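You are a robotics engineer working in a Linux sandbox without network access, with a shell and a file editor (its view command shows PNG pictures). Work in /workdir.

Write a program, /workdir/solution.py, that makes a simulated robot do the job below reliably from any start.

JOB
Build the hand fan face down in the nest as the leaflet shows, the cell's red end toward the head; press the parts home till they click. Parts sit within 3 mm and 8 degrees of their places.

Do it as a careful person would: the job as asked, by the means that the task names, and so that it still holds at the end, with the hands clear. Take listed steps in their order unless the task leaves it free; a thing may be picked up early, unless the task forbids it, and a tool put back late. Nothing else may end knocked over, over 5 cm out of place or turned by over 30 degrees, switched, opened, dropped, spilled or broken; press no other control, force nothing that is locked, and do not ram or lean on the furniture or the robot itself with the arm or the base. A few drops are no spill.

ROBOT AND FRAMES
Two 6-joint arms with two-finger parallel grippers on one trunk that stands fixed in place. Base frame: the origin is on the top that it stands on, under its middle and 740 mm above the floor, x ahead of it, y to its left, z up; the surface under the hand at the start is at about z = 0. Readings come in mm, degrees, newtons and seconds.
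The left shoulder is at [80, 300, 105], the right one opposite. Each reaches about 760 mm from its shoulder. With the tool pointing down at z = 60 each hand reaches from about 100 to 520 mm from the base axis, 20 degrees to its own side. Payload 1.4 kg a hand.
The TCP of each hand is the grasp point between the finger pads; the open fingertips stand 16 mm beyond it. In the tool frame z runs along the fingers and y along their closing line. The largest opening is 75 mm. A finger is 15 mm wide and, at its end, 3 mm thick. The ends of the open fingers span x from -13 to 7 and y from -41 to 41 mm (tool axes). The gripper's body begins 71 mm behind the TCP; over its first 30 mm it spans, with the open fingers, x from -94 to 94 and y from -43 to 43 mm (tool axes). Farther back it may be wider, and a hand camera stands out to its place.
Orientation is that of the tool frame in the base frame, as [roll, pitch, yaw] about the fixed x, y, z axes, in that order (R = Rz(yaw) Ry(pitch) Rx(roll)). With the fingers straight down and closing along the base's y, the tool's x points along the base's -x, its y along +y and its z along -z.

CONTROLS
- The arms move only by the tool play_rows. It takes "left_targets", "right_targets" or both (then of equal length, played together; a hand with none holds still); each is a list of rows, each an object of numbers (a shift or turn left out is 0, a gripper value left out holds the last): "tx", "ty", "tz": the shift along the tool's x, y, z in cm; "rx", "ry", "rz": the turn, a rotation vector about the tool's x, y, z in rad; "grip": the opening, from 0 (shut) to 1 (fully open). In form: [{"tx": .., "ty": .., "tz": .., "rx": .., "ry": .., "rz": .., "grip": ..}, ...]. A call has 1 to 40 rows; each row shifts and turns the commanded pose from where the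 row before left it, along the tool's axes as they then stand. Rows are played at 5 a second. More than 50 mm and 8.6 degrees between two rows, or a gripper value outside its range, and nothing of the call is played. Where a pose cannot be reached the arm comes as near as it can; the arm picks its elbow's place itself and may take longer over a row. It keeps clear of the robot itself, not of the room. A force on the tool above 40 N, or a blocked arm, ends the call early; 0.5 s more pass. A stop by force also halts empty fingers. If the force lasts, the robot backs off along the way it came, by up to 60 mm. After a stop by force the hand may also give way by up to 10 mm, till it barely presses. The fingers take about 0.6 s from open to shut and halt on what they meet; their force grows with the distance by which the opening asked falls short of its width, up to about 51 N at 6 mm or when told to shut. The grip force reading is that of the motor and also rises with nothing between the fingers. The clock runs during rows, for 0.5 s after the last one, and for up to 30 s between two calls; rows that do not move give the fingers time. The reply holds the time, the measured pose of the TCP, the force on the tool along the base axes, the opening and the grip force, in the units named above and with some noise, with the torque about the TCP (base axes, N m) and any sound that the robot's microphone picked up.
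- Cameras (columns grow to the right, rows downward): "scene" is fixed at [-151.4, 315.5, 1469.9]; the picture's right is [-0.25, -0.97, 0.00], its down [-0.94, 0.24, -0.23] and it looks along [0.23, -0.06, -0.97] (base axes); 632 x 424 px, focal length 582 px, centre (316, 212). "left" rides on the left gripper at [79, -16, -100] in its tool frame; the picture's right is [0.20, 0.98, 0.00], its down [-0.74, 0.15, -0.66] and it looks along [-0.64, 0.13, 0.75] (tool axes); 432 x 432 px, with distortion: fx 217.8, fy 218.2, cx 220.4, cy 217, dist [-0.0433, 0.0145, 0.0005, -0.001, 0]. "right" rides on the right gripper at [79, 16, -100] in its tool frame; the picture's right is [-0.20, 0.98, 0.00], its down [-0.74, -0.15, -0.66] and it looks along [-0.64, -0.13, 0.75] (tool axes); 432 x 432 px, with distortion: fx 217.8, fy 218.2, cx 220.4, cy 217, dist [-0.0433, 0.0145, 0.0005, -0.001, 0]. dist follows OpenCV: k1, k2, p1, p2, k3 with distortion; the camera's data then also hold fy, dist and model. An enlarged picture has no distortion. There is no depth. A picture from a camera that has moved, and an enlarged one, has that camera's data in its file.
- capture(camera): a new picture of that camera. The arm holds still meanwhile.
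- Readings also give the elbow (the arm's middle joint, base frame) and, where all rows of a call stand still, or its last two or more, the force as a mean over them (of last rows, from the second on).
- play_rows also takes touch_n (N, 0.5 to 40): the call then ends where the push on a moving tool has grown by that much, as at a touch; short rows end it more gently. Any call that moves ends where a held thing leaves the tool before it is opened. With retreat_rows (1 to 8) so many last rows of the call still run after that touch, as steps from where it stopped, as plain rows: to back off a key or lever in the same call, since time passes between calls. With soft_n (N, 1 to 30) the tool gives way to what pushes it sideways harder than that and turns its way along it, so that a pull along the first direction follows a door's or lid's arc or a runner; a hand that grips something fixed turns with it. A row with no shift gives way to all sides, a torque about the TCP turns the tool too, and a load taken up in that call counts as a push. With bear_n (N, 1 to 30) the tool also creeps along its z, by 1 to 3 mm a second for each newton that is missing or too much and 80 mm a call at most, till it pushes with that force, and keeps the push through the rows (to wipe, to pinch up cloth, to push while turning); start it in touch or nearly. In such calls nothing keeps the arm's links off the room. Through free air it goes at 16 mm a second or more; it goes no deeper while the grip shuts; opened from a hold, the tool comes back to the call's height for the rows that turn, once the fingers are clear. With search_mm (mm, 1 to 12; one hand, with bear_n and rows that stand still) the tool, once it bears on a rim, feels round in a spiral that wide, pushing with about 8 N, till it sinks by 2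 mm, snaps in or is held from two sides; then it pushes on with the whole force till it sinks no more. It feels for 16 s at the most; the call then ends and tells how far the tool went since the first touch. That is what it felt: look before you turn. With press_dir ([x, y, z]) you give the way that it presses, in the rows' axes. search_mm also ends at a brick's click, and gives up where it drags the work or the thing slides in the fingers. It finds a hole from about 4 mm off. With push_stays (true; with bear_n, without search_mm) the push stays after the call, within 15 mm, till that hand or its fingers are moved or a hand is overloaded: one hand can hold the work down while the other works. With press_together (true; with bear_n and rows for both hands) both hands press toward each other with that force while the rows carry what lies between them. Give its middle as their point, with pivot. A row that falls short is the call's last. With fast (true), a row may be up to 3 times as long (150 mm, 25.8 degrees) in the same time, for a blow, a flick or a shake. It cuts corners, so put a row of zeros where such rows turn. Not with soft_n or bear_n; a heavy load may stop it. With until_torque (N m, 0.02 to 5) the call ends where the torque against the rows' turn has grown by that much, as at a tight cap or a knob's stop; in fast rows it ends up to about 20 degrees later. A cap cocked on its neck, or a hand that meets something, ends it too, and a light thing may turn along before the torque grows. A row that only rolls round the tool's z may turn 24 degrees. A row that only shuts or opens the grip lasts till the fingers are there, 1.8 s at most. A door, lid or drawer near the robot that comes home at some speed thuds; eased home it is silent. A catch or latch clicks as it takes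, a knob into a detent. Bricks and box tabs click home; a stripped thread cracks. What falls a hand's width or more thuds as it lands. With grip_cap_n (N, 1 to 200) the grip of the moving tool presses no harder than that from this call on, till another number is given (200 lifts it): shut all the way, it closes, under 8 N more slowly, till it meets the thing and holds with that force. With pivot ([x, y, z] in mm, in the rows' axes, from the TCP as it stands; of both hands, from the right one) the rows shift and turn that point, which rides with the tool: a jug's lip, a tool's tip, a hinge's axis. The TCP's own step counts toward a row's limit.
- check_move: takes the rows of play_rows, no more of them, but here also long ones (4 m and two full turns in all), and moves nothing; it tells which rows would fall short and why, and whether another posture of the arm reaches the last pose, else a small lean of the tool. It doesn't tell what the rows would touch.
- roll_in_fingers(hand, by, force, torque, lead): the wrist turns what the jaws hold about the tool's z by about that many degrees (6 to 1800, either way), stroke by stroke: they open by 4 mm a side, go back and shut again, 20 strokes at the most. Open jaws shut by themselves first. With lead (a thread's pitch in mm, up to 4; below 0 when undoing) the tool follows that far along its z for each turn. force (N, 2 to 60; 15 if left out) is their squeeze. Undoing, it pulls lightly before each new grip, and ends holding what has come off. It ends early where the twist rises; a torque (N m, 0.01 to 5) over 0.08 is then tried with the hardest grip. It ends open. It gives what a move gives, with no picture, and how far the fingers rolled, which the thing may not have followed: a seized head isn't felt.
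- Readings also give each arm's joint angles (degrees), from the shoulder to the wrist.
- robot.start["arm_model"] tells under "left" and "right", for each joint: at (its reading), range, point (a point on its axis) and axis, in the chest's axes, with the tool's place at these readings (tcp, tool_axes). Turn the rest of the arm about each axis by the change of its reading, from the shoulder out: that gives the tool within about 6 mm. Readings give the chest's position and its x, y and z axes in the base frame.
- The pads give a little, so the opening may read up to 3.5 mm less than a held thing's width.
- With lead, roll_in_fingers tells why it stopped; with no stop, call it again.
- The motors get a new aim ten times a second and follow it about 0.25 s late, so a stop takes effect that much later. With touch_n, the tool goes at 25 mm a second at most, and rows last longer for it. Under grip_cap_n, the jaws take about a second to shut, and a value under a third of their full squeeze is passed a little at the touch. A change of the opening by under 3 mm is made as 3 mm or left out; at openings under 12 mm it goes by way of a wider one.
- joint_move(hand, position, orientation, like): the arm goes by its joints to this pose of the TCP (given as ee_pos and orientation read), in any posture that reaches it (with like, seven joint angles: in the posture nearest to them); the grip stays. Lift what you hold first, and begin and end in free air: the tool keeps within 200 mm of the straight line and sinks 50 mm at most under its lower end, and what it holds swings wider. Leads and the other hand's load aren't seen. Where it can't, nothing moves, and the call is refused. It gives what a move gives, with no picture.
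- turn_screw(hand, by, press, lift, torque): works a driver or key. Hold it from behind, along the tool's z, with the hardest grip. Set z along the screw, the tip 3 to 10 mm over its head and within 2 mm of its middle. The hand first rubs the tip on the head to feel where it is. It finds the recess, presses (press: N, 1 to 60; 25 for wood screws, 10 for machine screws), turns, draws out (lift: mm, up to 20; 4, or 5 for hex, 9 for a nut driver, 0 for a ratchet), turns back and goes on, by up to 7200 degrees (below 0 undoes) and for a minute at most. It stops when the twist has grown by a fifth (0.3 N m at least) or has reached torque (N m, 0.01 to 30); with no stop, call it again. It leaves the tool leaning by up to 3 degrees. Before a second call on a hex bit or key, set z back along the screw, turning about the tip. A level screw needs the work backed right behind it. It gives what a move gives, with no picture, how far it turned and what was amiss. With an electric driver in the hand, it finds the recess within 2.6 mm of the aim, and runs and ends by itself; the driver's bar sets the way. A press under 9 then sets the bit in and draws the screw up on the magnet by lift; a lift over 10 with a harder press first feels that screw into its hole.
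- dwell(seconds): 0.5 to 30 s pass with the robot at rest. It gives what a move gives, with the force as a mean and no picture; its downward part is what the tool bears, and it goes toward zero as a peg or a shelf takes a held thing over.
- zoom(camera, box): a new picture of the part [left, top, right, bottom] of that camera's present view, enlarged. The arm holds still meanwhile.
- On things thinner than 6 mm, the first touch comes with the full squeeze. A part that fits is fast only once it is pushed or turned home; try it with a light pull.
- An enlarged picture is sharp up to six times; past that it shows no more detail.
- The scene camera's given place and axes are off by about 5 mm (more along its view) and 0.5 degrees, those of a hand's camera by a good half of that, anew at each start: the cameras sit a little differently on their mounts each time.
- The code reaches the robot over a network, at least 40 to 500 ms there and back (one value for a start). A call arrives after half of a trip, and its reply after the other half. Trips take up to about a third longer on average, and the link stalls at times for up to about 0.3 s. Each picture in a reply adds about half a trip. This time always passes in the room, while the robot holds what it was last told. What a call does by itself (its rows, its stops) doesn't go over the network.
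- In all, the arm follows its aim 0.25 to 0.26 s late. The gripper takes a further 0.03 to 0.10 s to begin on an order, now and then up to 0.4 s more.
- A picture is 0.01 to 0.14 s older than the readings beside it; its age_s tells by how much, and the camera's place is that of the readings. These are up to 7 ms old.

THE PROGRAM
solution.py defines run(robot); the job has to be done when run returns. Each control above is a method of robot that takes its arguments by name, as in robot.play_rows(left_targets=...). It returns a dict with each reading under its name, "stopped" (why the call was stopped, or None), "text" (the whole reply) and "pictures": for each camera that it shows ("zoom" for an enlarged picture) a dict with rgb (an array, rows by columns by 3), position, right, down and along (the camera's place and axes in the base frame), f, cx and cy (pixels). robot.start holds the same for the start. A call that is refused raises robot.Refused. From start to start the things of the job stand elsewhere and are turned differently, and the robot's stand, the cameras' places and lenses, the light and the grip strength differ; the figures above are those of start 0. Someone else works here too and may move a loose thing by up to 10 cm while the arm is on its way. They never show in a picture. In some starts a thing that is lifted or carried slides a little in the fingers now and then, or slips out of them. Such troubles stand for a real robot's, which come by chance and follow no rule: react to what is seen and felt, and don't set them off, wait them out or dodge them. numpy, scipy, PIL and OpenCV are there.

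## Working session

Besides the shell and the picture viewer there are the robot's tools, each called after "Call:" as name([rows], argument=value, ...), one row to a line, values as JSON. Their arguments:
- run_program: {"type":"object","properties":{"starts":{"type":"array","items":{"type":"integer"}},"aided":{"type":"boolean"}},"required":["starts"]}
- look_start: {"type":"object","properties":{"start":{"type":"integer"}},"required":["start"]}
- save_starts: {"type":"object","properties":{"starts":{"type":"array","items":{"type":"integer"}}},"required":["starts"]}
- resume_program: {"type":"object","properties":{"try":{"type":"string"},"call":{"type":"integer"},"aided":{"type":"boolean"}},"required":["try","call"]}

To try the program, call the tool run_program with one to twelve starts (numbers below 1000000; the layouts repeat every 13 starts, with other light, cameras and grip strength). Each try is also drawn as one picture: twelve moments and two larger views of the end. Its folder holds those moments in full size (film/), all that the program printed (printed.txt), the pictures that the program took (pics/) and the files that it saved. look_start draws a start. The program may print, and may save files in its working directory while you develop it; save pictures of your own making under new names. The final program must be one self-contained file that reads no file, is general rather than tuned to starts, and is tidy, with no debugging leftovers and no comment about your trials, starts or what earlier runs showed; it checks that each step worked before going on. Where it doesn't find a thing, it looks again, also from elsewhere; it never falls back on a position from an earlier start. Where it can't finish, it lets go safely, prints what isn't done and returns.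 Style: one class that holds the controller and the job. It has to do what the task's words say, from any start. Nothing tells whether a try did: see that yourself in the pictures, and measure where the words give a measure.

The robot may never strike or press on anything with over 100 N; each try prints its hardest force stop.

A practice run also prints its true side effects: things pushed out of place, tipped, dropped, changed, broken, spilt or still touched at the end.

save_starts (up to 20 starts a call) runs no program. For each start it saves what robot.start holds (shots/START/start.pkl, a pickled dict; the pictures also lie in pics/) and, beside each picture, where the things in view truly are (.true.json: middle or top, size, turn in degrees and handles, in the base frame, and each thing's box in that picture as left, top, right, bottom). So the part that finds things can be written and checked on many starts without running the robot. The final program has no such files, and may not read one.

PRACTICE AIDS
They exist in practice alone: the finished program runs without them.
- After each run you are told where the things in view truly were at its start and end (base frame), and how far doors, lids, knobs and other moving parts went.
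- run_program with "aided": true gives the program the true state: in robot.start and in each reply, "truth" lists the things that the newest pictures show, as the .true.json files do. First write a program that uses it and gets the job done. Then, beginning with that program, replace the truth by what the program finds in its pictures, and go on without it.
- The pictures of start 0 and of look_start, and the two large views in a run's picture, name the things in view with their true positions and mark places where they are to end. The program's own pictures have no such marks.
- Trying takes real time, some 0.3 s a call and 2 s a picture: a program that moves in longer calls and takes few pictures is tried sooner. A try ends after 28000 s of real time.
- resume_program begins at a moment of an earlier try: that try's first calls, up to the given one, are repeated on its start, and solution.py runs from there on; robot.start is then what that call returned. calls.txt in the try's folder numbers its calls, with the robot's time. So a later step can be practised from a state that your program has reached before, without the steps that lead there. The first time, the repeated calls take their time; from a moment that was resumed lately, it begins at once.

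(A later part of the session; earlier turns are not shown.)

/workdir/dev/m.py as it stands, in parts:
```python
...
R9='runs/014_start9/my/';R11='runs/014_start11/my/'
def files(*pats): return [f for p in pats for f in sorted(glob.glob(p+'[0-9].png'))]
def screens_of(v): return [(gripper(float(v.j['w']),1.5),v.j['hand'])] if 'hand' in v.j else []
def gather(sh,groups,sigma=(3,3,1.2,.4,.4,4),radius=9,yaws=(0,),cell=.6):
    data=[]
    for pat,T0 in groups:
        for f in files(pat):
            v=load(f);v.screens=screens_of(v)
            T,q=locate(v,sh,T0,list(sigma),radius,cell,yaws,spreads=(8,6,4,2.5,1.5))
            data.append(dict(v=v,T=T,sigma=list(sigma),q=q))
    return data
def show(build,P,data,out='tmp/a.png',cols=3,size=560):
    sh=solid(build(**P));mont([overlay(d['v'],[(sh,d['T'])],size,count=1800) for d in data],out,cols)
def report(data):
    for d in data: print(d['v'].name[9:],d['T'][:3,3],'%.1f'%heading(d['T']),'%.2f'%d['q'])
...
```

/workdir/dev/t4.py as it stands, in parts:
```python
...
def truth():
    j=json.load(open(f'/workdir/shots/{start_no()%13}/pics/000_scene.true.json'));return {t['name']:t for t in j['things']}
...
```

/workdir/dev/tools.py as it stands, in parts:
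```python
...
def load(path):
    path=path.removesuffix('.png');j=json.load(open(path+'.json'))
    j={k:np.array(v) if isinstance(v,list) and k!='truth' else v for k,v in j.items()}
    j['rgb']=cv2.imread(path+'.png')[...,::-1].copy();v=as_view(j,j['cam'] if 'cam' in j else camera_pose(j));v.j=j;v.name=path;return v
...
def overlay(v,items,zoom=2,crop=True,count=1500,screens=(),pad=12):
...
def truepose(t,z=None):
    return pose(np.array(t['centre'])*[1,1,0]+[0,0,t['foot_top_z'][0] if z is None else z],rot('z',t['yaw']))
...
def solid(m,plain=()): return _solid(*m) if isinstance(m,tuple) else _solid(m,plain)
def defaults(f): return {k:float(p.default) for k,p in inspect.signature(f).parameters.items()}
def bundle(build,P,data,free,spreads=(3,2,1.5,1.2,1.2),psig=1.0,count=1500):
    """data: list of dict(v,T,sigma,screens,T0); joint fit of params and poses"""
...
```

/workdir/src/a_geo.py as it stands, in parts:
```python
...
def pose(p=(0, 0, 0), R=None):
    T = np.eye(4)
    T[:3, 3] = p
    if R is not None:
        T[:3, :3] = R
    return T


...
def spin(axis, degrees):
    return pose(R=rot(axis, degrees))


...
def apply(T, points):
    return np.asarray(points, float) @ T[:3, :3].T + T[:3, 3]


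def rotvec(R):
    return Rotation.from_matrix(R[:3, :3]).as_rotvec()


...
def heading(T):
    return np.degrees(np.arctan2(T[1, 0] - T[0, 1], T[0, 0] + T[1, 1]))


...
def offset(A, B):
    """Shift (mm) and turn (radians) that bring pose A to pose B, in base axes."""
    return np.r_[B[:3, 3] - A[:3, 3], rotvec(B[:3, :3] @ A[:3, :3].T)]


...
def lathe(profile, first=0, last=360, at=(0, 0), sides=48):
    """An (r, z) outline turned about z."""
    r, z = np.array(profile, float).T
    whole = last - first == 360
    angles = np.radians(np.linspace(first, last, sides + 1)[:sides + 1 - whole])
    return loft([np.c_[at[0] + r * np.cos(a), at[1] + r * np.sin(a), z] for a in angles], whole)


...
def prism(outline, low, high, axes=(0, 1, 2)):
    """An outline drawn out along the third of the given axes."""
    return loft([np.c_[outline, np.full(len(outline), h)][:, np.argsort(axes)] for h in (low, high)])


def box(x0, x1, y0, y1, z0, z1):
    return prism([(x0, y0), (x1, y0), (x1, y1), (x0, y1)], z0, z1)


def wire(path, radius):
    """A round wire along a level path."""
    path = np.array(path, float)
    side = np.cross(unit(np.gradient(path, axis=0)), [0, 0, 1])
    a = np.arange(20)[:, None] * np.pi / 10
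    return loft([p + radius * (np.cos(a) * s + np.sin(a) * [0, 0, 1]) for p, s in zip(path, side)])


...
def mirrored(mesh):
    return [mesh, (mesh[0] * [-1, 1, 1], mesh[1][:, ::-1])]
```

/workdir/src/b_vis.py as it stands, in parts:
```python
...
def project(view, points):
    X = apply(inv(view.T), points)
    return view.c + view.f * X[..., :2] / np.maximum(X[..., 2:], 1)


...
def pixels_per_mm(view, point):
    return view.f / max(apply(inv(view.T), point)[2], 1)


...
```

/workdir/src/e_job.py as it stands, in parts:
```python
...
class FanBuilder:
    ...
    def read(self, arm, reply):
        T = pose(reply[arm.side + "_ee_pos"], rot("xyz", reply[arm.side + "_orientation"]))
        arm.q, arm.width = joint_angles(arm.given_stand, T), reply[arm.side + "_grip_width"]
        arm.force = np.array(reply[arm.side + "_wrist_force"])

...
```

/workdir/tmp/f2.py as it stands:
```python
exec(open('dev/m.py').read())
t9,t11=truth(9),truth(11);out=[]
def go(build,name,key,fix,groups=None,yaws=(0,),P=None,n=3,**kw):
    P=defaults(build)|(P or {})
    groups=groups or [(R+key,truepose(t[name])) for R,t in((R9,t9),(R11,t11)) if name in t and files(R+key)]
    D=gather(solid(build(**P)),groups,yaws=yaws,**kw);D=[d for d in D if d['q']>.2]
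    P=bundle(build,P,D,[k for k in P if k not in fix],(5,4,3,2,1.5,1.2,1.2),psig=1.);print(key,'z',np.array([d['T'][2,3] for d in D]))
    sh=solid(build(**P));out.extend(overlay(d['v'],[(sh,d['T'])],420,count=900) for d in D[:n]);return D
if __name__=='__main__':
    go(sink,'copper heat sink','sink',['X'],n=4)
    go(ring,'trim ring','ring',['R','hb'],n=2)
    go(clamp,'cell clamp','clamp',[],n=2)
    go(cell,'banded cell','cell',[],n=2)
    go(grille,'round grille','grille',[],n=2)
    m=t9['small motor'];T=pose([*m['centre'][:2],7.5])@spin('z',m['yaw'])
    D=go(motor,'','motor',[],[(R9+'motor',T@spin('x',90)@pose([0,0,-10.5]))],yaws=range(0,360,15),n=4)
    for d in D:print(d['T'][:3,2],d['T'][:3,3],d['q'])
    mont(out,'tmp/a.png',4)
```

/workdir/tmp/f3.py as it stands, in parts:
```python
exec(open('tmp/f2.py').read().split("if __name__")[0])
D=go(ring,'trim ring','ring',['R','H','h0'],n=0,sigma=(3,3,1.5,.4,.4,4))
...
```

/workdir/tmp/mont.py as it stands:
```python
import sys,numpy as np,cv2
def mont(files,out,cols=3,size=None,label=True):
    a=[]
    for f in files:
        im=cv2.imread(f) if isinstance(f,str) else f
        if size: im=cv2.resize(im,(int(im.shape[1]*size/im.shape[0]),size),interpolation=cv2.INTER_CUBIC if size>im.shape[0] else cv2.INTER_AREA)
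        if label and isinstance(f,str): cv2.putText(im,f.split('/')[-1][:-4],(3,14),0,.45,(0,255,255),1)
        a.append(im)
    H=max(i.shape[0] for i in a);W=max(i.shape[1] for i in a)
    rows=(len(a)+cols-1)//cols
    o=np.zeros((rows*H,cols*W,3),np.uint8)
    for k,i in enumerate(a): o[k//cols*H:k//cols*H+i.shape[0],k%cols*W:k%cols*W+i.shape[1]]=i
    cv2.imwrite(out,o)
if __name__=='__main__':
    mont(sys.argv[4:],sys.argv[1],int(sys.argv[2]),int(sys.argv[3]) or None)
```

View /workdir/tmp/a.png

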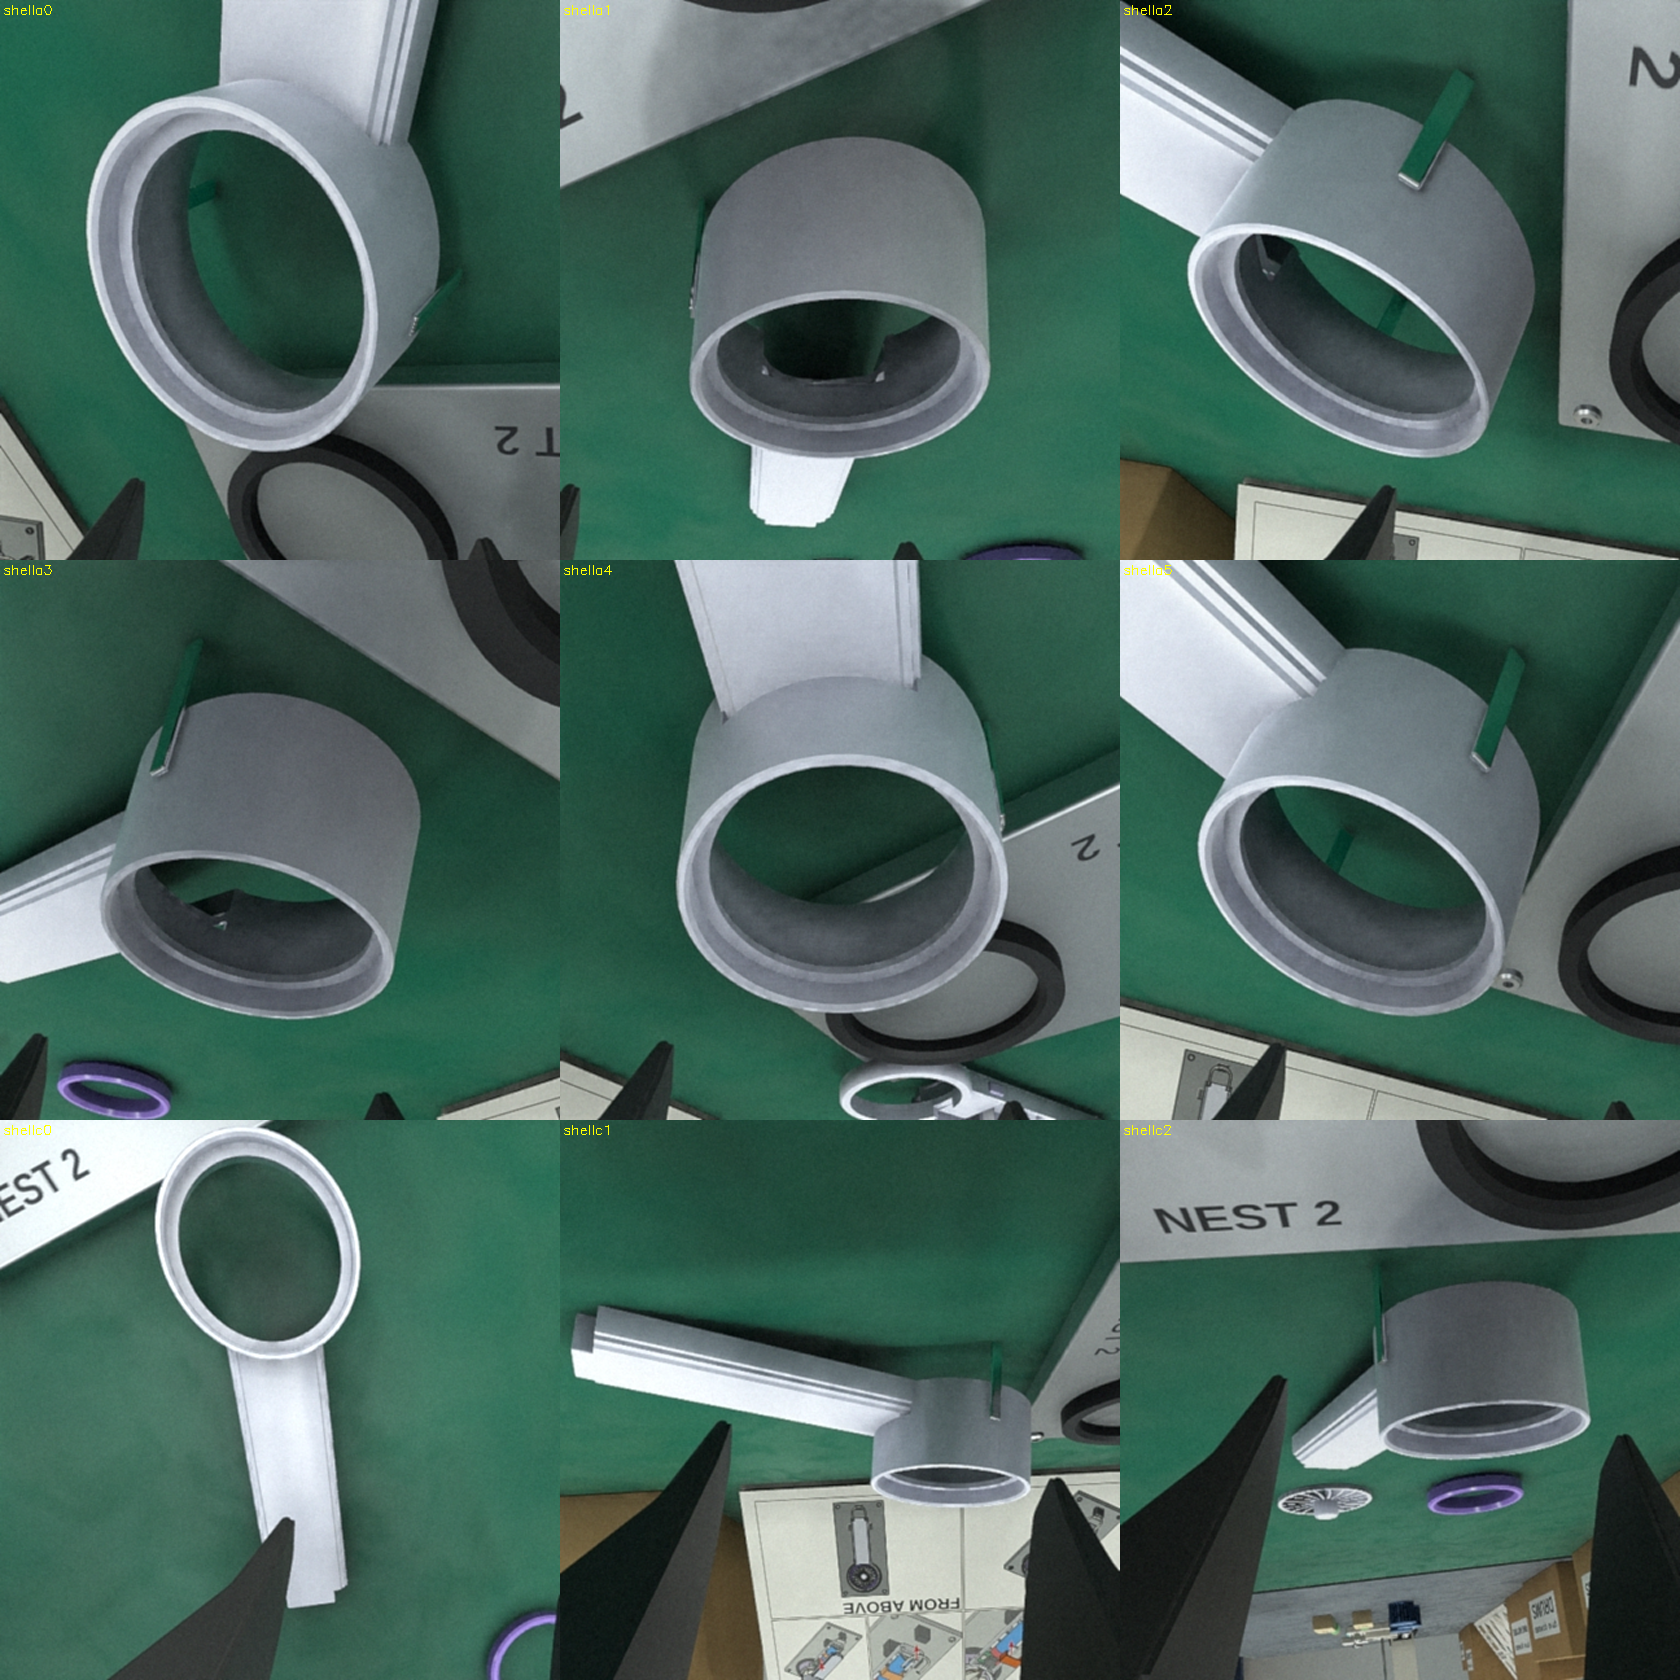

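```bash
cd /workdir; cat >> dev/m.py <<'E'
def shell(R=29.5,H=31.5,rt=28.2,hc=30,ri=27.3,hl=25,rw=24.5,y0=-126,X0=17.1,h0=6,X1=15,h1=9,X2=13,h2=10.5,X3=11,h3=12,y1=-131,cx=31,cy=2,c0=-12,c1=12,z0=0):
    return [lathe([(rw,z0),(R,z0),(R,H),(rt,H),(ri,hc),(ri,hl),(rw,hl)]),*[box(-x,x,y,-24,a,b) for x,y,a,b in((X0,y0,0,h0),(X1,y0,h0,h1),(X3,y1,h1,h3))],*mirrored(box(R,cx,-cy,cy,c0,c1))]
E
cat > tmp/f7.py <<'E'
exec(open('dev/m.py').read())
t=truth(8)['open back shell'];print(t)
P=defaults(shell);sh=solid(shell(**P))
T0=truepose(t,0)@pose([0,50,13])@spin('x',6)
D=gather(sh,[('runs/016_start8/my/shella',T0),('runs/016_start8/my/shellc',T0)],sigma=(3,3,3,2,2,3),radius=9,yaws=(-3,0,3),cell=1)
for d in D: print(offset(T0,d['T'])*[1,1,1,57,57,57],d['q'])
P=bundle(shell,P,D,[k for k in P if k not in ('R','X2','h2','z0')],(6,5,4,3,2,1.5,1.2,1.2),psig=1.5)
for d in D: print(offset(T0,d['T'])*[1,1,1,57,57,57],d['q'])
pickle.dump((P,[d['T'] for d in D]),open('tmp/shellP.pk','wb'))
show(shell,P,D)
E
python3 tmp/f7.py
```

```text
{'name': 'open back shell', 'centre': [296.0, 45.0, 17.0], 'size': [62.0, 160.0, 45.0], 'yaw': -25.0, 'tilt': 6, 'foot_top_z': [-14.0, 49.0], 'box': [362, 238, 401, 317]}
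[-0.93 -3.42  0.95  0.09 -0.58  0.17] 0.5482967091323765
[-1.26 -5.32  0.9  -0.15 -0.15  0.04] 0.5323692043594657
[ 0.27 -3.04  0.83  0.02 -0.64  0.16] 0.5614752792945819
[ 0.6  -4.65  1.09 -0.35 -0.56  0.54] 0.5116335316938486
[-2.52 -1.85  1.43  0.26  0.07 -3.6 ] 0.5369305394090074
[ 0.09 -3.21  1.13  0.18 -0.73  0.04] 0.5357505271027313
[-3.22 -3.81  3.09  0.34  2.29  1.22] 0.5324119844695628
[ 0.4  -5.08 -0.31 -0.98  1.66 -1.91] 0.5695567356696382
[-0.78 -4.25  1.54  0.12 -0.31 -0.16] 0.6608605661277812
H=30.93, rt=28.09, hc=30.04, ri=27.40, hl=24.17, rw=24.35, y0=-124.27(±0.30), X0=16.68, h0=7.60, X1=16.43, h1=9.94, X3=13.19, h3=11.47, y1=-129.42(±0.30), cx=30.46, cy=1.80, c0=-13.48(±0.31), c1=12.80(±0.13),
q [0.61 0.61 0.61 0.6  0.61 0.59 0.65 0.7  0.69]
[-1.1  -3.53  1.76  0.13 -0.64  0.14] 0.610541613598266
[-1.19 -4.98  1.78 -0.24 -0.06 -0.33] 0.6060991460712348
[-0.25 -2.82  1.65  0.14 -0.54  0.02] 0.6058919267227348
[ 0.28 -4.04  2.02 -0.07 -0.35 -0.72] 0.5974323757402453
[-2.6  -1.98  2.13  0.23 -0.26 -0.6 ] 0.6135846446435524
[-0.47 -3.24  2.06  0.05 -0.6  -0.33] 0.5901903033922017
[-2.45 -4.13  2.7  -1.35  0.63 -0.13] 0.6471743523532665
[-2.19 -5.55  0.73 -1.39  1.32 -3.21] 0.7041915906929308
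[-1.18 -3.36  2.12  0.14  0.01 -0.65] 0.6906890299636546
```

View /workdir/tmp/a.png

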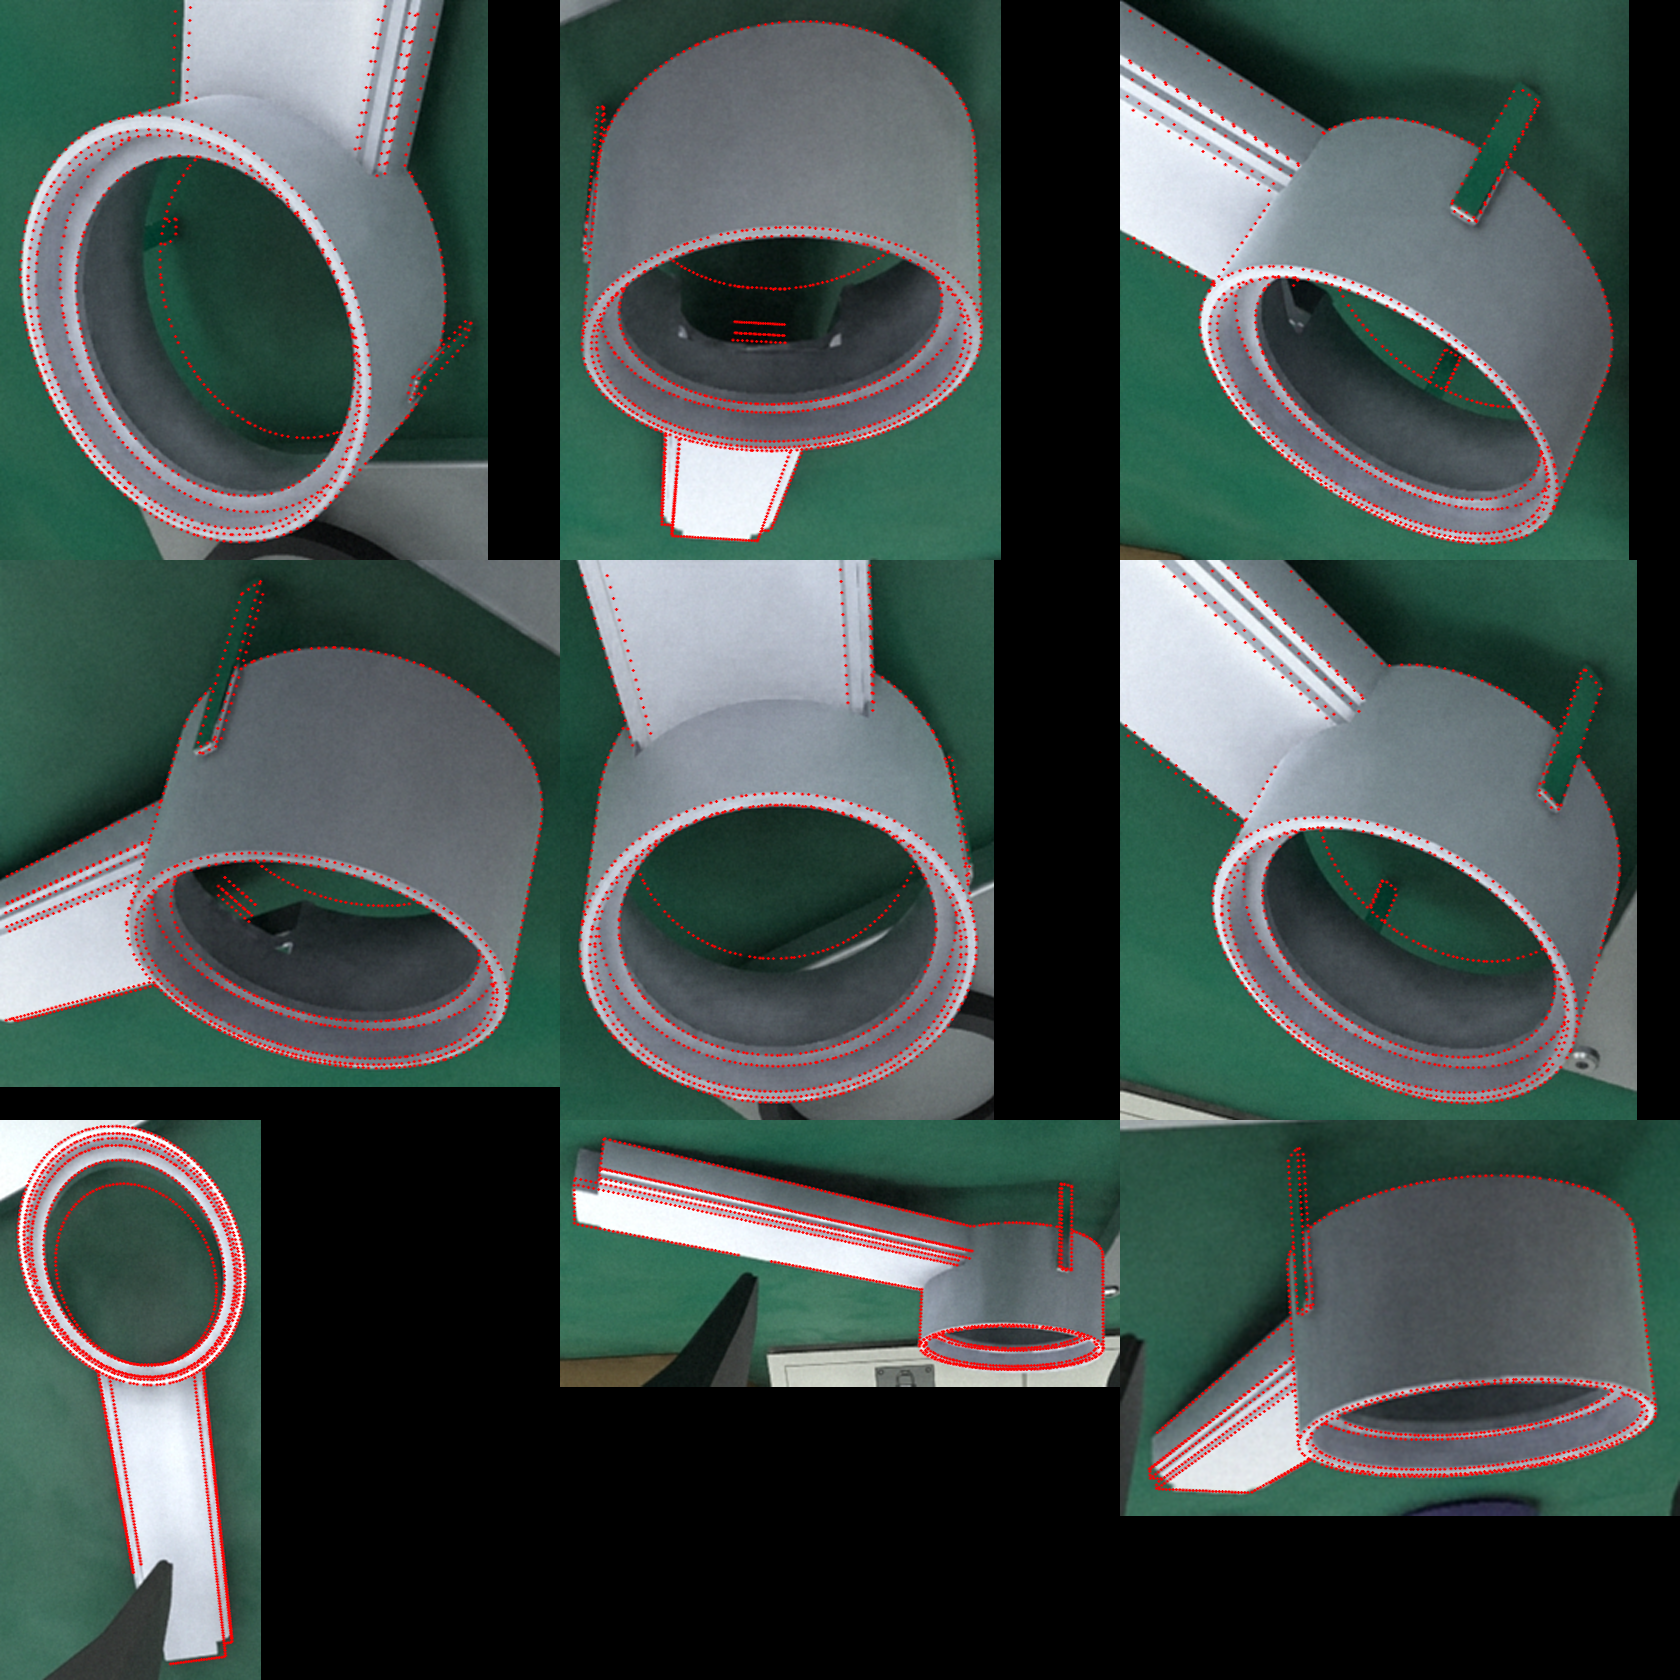

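```bash
cd /workdir; cat >> dev/m.py <<'E'
def shell(R=29.5,H=31,rt=28.1,hc=30,ri=27.4,hl=24.2,hl0=22.4,rw=24.35,y0=-124.5,X0=17.1,h0=7.6,X1=15.6,h1=9.9,X2=14.2,h2=12,y1=-130.4,X3=10.5,b3=0,cx=30.5,cy=1.8,c0=-14,c1=12.8,z0=0,rb=27.4):
    side=[(X0,0),(X0,h0),(X1,h0),(X1,h1),(X2,h1),(X2,h2)]
    return [lathe([(rb,z0),(R,z0),(R,H),(rt,H),(ri,hc),(ri,hl),(rw,hl),(rw,hl0),(rb,hl0)]),*mirrored(prism(side+[(X3,h2-.01),(X3,0)],y0,-27,(0,2,1))),*mirrored(box(R,cx,-cy,cy,c0,c1)),box(-X3,X3,y1,y0,b3,h2)],[box(-X3-.5,X3+.5,y0+.01,-28,.5,h2-.05)]
def shell(R=29.5,H=31,rt=28.1,hc=30,ri=27.4,hl=24.2,hl0=22.4,rw=24.35,y0=-124.5,X0=17.1,h0=7.6,X1=15.6,h1=9.9,X2=14.2,h2=12,y1=-130.4,X3=10.5,b3=0,cx=30.5,cy=1.8,c0=-14,c1=12.8,z0=0,rb=27.4):
    return [lathe([(rb,z0),(R,z0),(R,H),(rt,H),(ri,hc),(ri,hl),(rw,hl),(rw,hl0),(rb,hl0)]),*[box(-x,x,y0,-27.8,a,b) for x,a,b in((X0,0,h0),(X1,h0,h1),(X2,h1,h2))],*mirrored(box(R,cx,-cy,cy,c0,c1)),box(-X3,X3,y1,y0,b3,h2)]
E
cat > tmp/f7.py <<'E'
exec(open('dev/m.py').read())
t=truth(8)['open back shell']
P=defaults(shell)
T0=truepose(t,0)@pose([0,50,13])@spin('x',6)
_,Ts=pickle.load(open('tmp/shellP.pk','rb'))
D=[]
for f,T in zip(files('runs/016_start8/my/shella','runs/016_start8/my/shellc'),Ts):
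    v=load(f);v.screens=screens_of(v);D.append(dict(v=v,T=pose(T[:3,3],T0[:3,:3]),sigma=[2,2,2,.3,.3,.7]))
P=bundle(shell,P,D,[k for k in P if k not in ('R','z0','hl0','H')],(4,3,2,1.5,1.2,1.2),psig=1.0)
for d in D: print(offset(T0,d['T'])*[1,1,1,57,57,57],d['q'])
pickle.dump((P,[d['T'] for d in D]),open('tmp/shellP2.pk','wb'))
sh=solid(shell(**P))
out=[]
for k,(c,r) in ((0,([0,-35,8],28)),(2,([8,-40,8],25)),(4,([0,-38,8],28)),(7,([0,-118,6],25)),(1,([0,-125,8],25)),(6,([0,-120,8],28))):
    d=D[k];v=d['v'];u=project(v,apply(d['T'],c));h=r*pixels_per_mm(v,apply(d['T'],c))
    z=560/(2*h);im=overlay(v,[(sh,d['T'])],z,crop=False,count=2500);im=cv2.copyMakeBorder(im,600,600,600,600,0);x,y=np.int32(u*z+600-280);out.append(im[y:y+560,x:x+560])
mont(out,'tmp/a.png',3)
E
python3 tmp/f7.py
```

```text
rt=28.13, hc=30.16, ri=27.41, hl=24.29, rw=24.37, y0=-124.33(±0.23), X0=16.89, h0=7.90, X1=15.99, h1=10.10, X2=13.87, h2=11.80, y1=-130.30(±0.23), X3=10.29(±0.22), b3=0.73(±0.32), cx=30.66, cy=1.83, c0=-14.22(±0.21), c1=13.14(±0.12), rb=28.07,
q [0.63 0.6  0.64 0.62 0.62 0.63 0.63 0.68 0.65]
[-1.09 -3.52  1.62  0.08 -0.58  0.41] 0.6346411065097239
[-1.19 -4.94  1.67 -0.04 -0.11 -0.2 ] 0.6017436582081348
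[-0.28 -2.8   1.55  0.18 -0.44 -0.17] 0.6359646390474678
[ 0.28 -4.04  1.91  0.05 -0.29 -0.3 ] 0.6242524457032482
[-2.62 -1.99  2.03  0.15 -0.26 -0.18] 0.6239867552681463
[-0.47 -3.25  1.94  0.05 -0.46 -0.19] 0.625098561299236
[-2.11 -3.39  2.33  0.13 -0.06 -0.1 ] 0.626508531815366
[-1.95 -4.82  0.76 -0.26  0.06  0.21] 0.6758053016767367
[-1.04 -3.63  1.89  0.25 -0.06 -0.35] 0.6514937998494155
```

View /workdir/tmp/a.png

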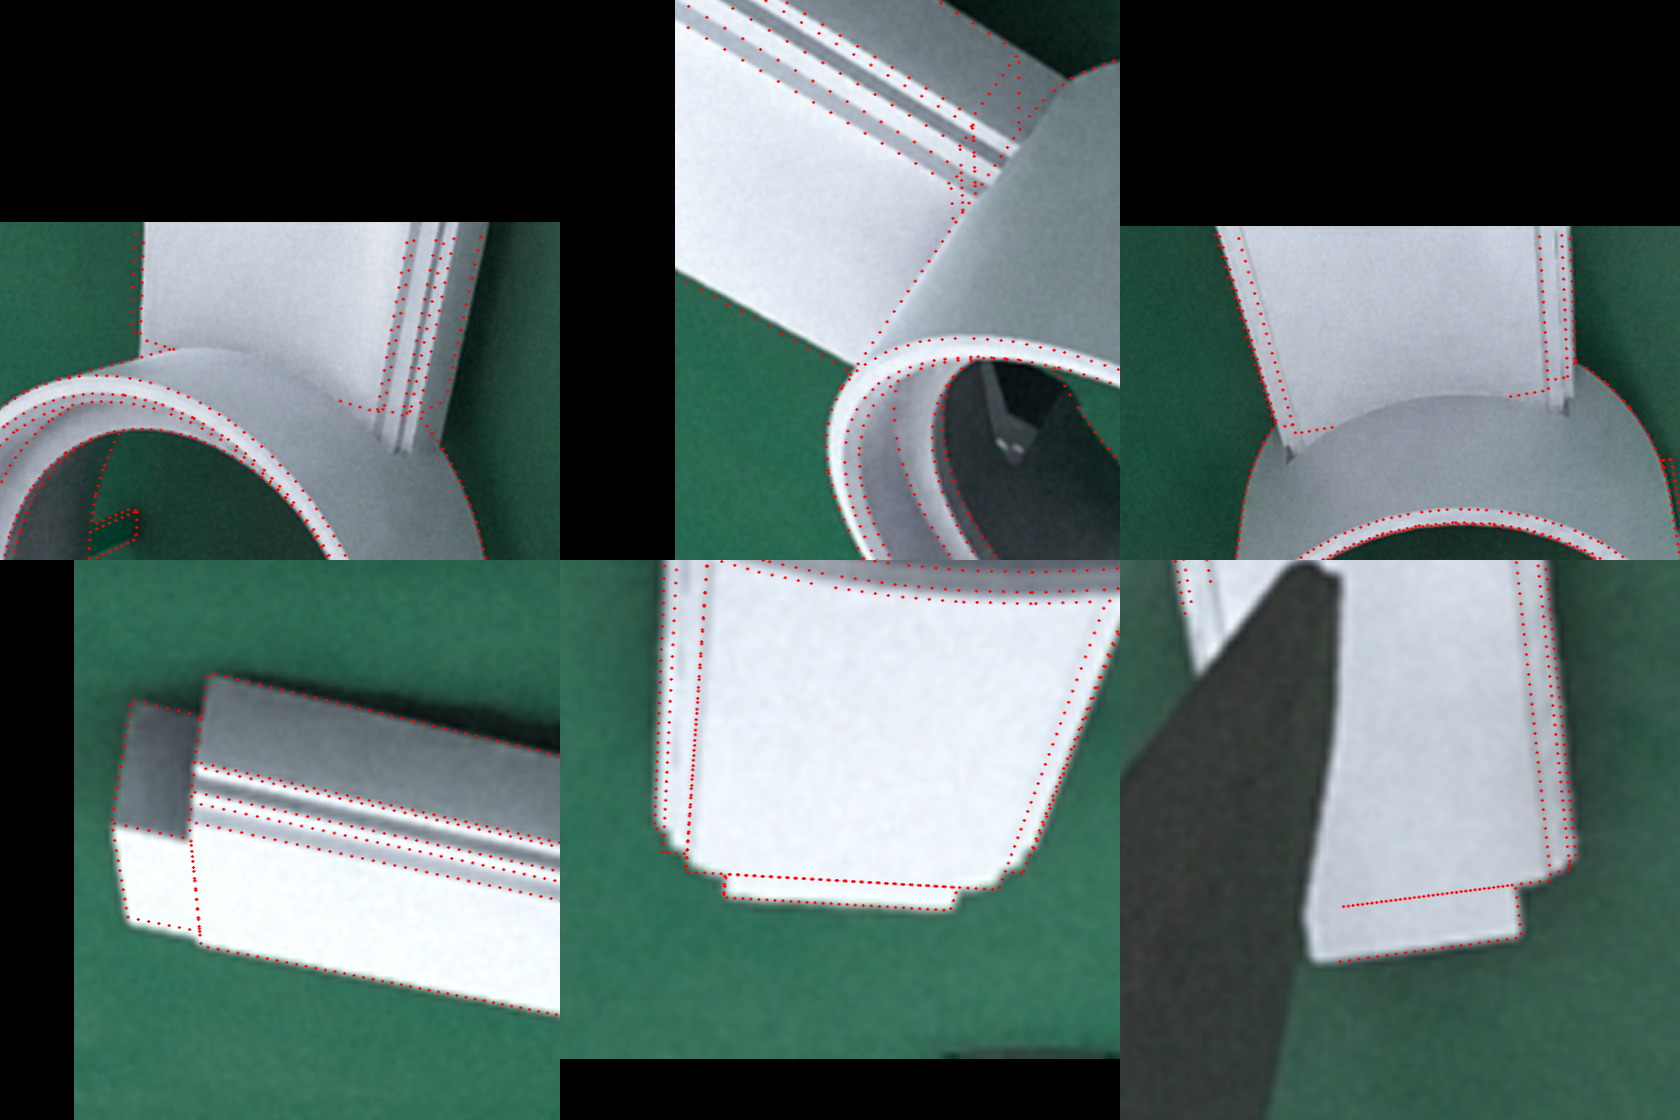

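```bash
cd /workdir; cat > tmp/f7.py <<'E'
exec(open('dev/m.py').read())
t=truth(8)['open back shell']
P,Ts=pickle.load(open('tmp/shellP2.pk','rb'));P.update(X0=17,h0=7.9,X1=15.3,h1=9.9,X2=13.6,h2=11.9)
T0=truepose(t,0)@pose([0,50,13])@spin('x',6.3)
D=[]
for f,T in zip(files('runs/016_start8/my/shella','runs/016_start8/my/shellc'),Ts):
    v=load(f);v.screens=screens_of(v);D.append(dict(v=v,T=pose(T[:3,3],T0[:3,:3]),sigma=[2,2,2,.3,.3,.7]))
P=bundle(shell,P,D,[k for k in P if k not in ('R','z0','hl0','H')],(1.5,1.2,1.2),psig=1.0)
for d in D: print(offset(T0,d['T'])*[1,1,1,57,57,57],d['q'])
for n in ('parts pallet','ceramic cooler tile','wire loop','driver board'): print(truth(8).get(n))
E
python3 tmp/f7.py; python3 tmp/mont.py tmp/a.png 4 440 runs/016_start8/my/tile[0-2].png runs/016_start8/my/loop[0-2].png runs/016_start8/my/pallet[0-3].png runs/014_start9/my/board[01].png
```

```text
rt=28.12, hc=30.14, ri=27.40, hl=24.28, rw=24.35, y0=-124.59(±0.23), X0=16.90, h0=8.00, X1=15.37, h1=9.68, X2=13.44, h2=11.66, y1=-130.55(±0.23), X3=10.47(±0.22), b3=0.18(±0.69), cx=30.66, cy=1.81, c0=-14.27(±0.22), c1=13.16(±0.13), rb=28.06,
q [0.63 0.59 0.64 0.65 0.62 0.65 0.61 0.64 0.65]
[-1.11 -3.51  1.65 -0.1  -0.4  -0.25] 0.6313873387573672
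[-1.19 -4.93  1.7  -0.33 -0.   -0.08] 0.5940677991820082
[-0.27 -2.79  1.57 -0.02 -0.34 -0.21] 0.6400907036312641
[ 0.27 -4.05  1.92 -0.29 -0.18 -0.38] 0.6465410117350524
[-2.62 -1.99  2.05 -0.1  -0.17 -0.05] 0.6204210580169561
[-0.44 -3.23  1.93 -0.11 -0.37 -0.37] 0.6514754350538691
[-2.04 -3.31  2.35  0.06 -0.1  -0.15] 0.6100069526453405
[-1.47 -4.87  1.06 -0.58 -0.36 -0.05] 0.644696236715811
[-1.05 -3.61  1.91 -0.04  0.05 -0.44] 0.6548712456339472
{'name': 'parts pallet', 'centre': [237.0, 335.0, 8.0], 'size': [150.0, 56.0, 16.0], 'yaw': -100.0, 'tilt': 0, 'foot_top_z': [0.0, 16.0], 'box': [256, 168, 305, 230]}
{'name': 'ceramic cooler tile', 'centre': [245.0, 384.0, 16.0], 'size': [20.0, 20.0, 4.0], 'yaw': -100.0, 'tilt': 0, 'foot_top_z': [14.0, 18.0], 'box': [263, 172, 274, 183]}
{'name': 'wire loop', 'centre': [227.0, 286.0, 16.0], 'size': [31.0, 33.0, 4.0], 'yaw': -100.0, 'tilt': 0, 'foot_top_z': [13.0, 18.0], 'box': [281, 205, 297, 219]}
{'name': 'driver board', 'centre': [237.0, 335.0, 19.0], 'size': [26.0, 22.0, 10.0], 'yaw': -100.0, 'tilt': 0, 'foot_top_z': [14.0, 24.0], 'box': [272, 189, 285, 202]}
```

View /workdir/tmp/a.png

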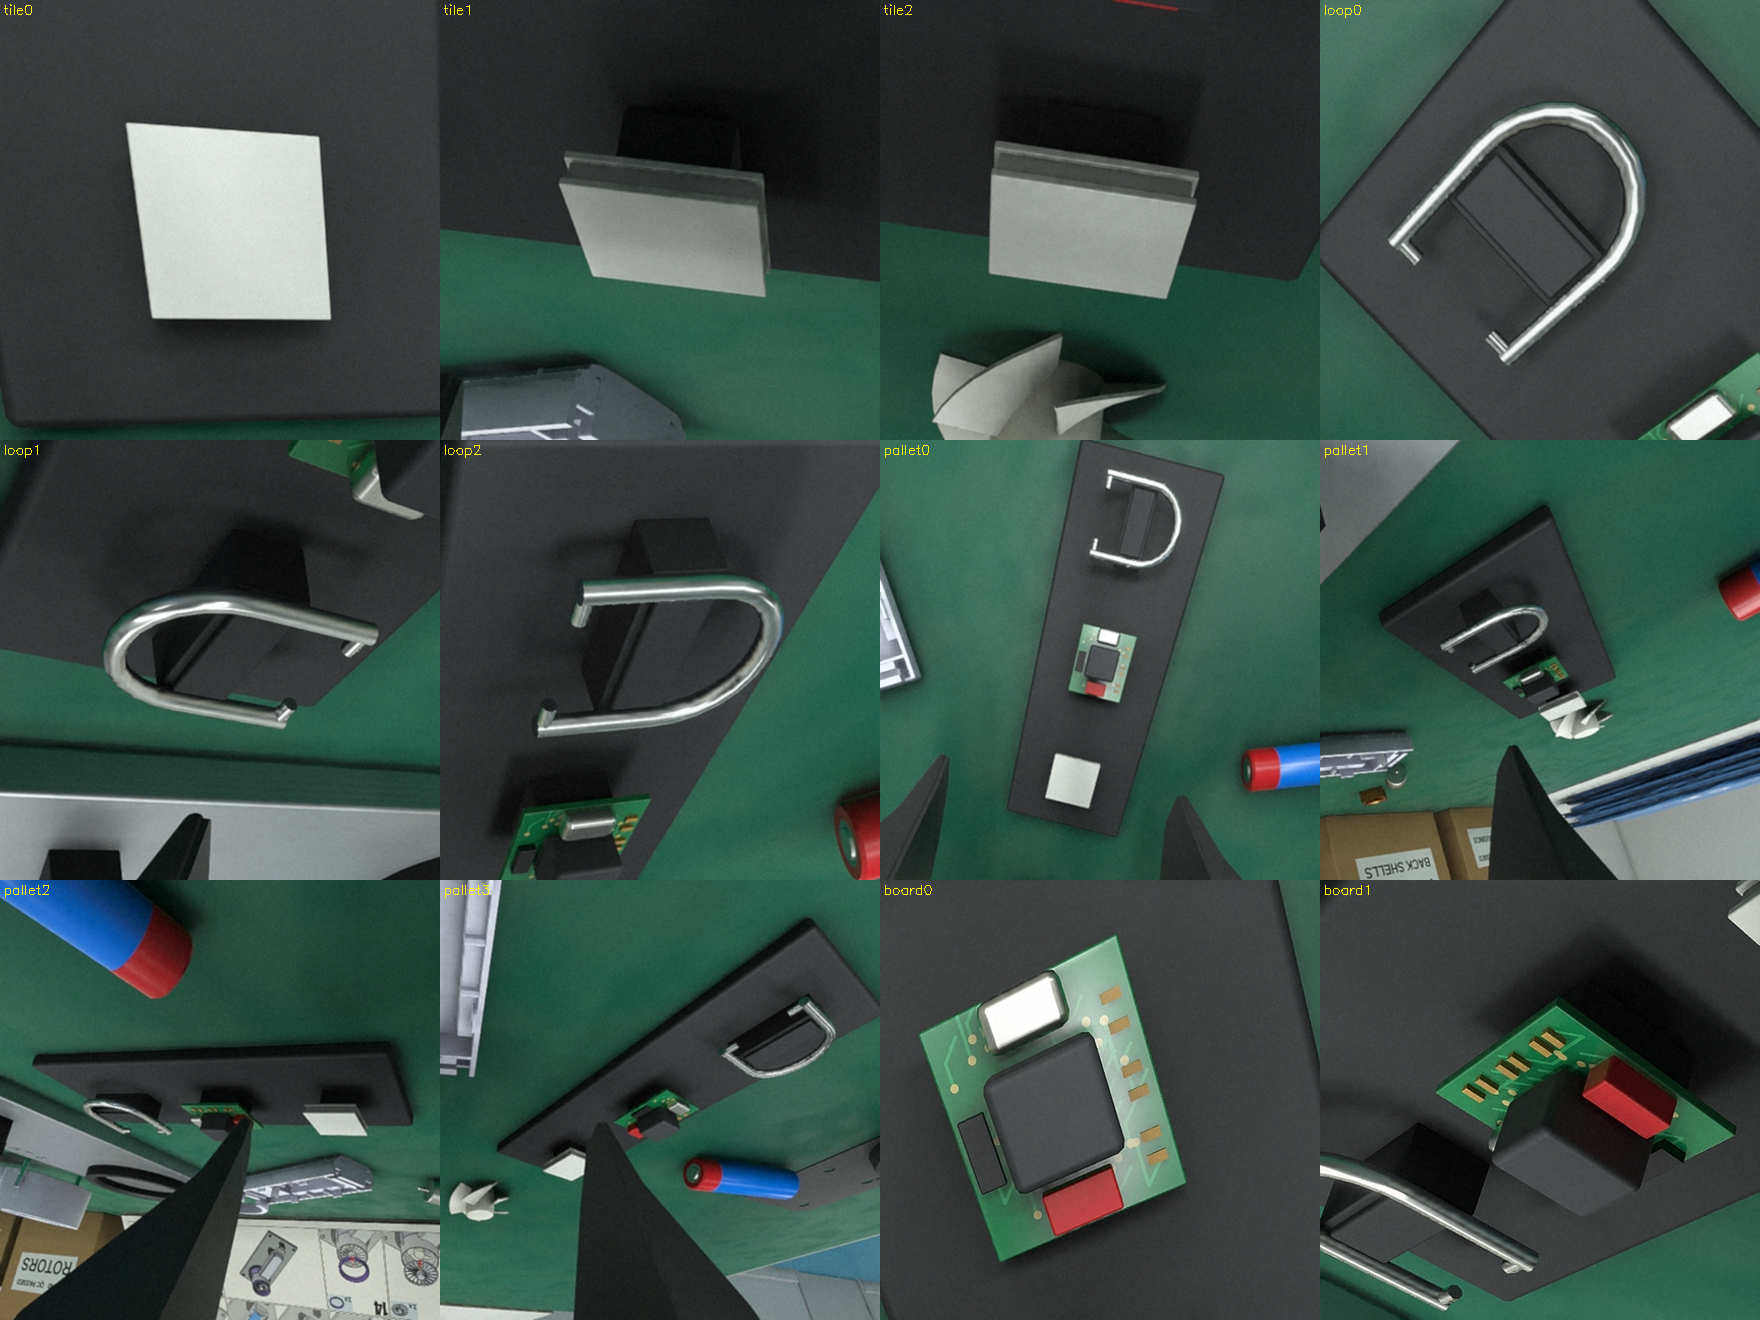

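```bash
cd /workdir; cat >> dev/m.py <<'E'
def tile(X=10,H=4,t0=.8,t1=3.2):
    return [box(-X,X,-X,X,0,t0),box(-X,X,-X,X,t1,H)],[box(-9,9,-9,9,t0,t1)]
def loop(X=13.8,r=1.6,y1=16.3,yc=-1.2,Y=13.6,z=2,py=15,px=9.2,pr=1.1,pz=2):
    a=np.linspace(np.pi,2*np.pi,21)
    path=[(-X,y1,z),(-X,yc+.01,z)]+[(X*np.cos(t),yc+Y*np.sin(t),z) for t in a[1:-1]]+[(X,yc+.01,z),(X,y1,z)]
    return [wire(path,r),*mirrored(wire([(px,py,pz),(X-r,py,pz)],pr))]
E
cat > tmp/f8.py <<'E'
exec(open('tmp/f2.py').read().split("if __name__")[0])
t8=truth(8);R='runs/016_start8/my/'
D=go(tile,'','tile',[],[(R+'tile',truepose(t8['ceramic cooler tile']))],n=3,sigma=(3,3,1.2,.4,.4,2));report(D)
D=go(loop,'','loop',['z'],[(R+'loop',truepose(t8['wire loop'],14)),(R9+'loop',truepose(t9['wire loop'],14))],n=6,sigma=(3,3,1.2,1.,1.,2));report(D)
for d in D: print(rotvec(spin('z',-heading(d['T']))@d['T'])*57)
D=go(pallet,'','pallet',[],[(R+'pallet',truepose(t8['parts pallet']))],n=3,sigma=(3,3,1.2,.4,.4,2));report(D)
mont(out,'tmp/a.png',4)
E
python3 tmp/f8.py
```

```text
X=10.05, H=3.67, t0=0.64, t1=3.01,
q [0.91 0.64 0.78]
tile z [15.29 14.14 14.65]
start8/my/tile0 [243.83 383.89  15.29] -100.1 0.91
start8/my/tile1 [246.29 384.44  14.14] -100.2 0.64
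start8/my/tile2 [246.1  383.54  14.65] -100.1 0.78
X=13.69, r=1.34, y1=16.28(±0.50), yc=-1.41(±0.50), Y=12.91, py=15.22(±0.50), px=9.27, pr=0.94, pz=2.09,
q [0.41 0.53 0.55 0.38 0.54 0.48 0.39 0.48 0.39]
loop z [11.56  9.91 11.15  9.53  8.39 11.42 13.39 11.14 16.04]
start8/my/loop0 [227.02 286.09  11.56] -101.6 0.41
start8/my/loop1 [229.13 279.7    9.91] -99.2 0.53
start8/my/loop2 [224.3  288.94  11.15] -99.6 0.55
start9/my/loop0 [231.83 283.92   9.53] -86.4 0.38
start9/my/loop1 [237.11 287.64   8.39] -87.1 0.54
start9/my/loop2 [229.27 287.81  11.42] -86.2 0.48
start9/my/loop3 [231.18 286.39  13.39] -87.2 0.39
start9/my/loop4 [229.05 282.74  11.14] -85.5 0.48
start9/my/loop5 [230.31 281.7   16.04] -86.1 0.39
[ 0.5 -5.  -0. ]
[ 0.67  1.75 -0.  ]
[-0.61 -0.49  0.  ]
[-1.31 -0.08 -0.  ]
[ 1.22  0.6  -0.  ]
[-1.07  0.13 -0.  ]
[-0.14 -1.15  0.  ]
[ 0.96 -2.21  0.  ]
[-0.96 -1.09 -0.  ]
X=75.03(±0.29), Y=28.11(±0.11), h=4.85,
q [0.63 0.57 0.56 0.59]
pallet z [ 0.05  0.2  -0.61 -0.11]
start8/my/pallet0 [235.01 334.36   0.05] -100.1 0.63
start8/my/pallet1 [236.91 333.71   0.2 ] -100.2 0.57
start8/my/pallet2 [237.21 334.7   -0.61] -100.3 0.56
start8/my/pallet3 [234.41 335.24  -0.11] -100.5 0.59
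```

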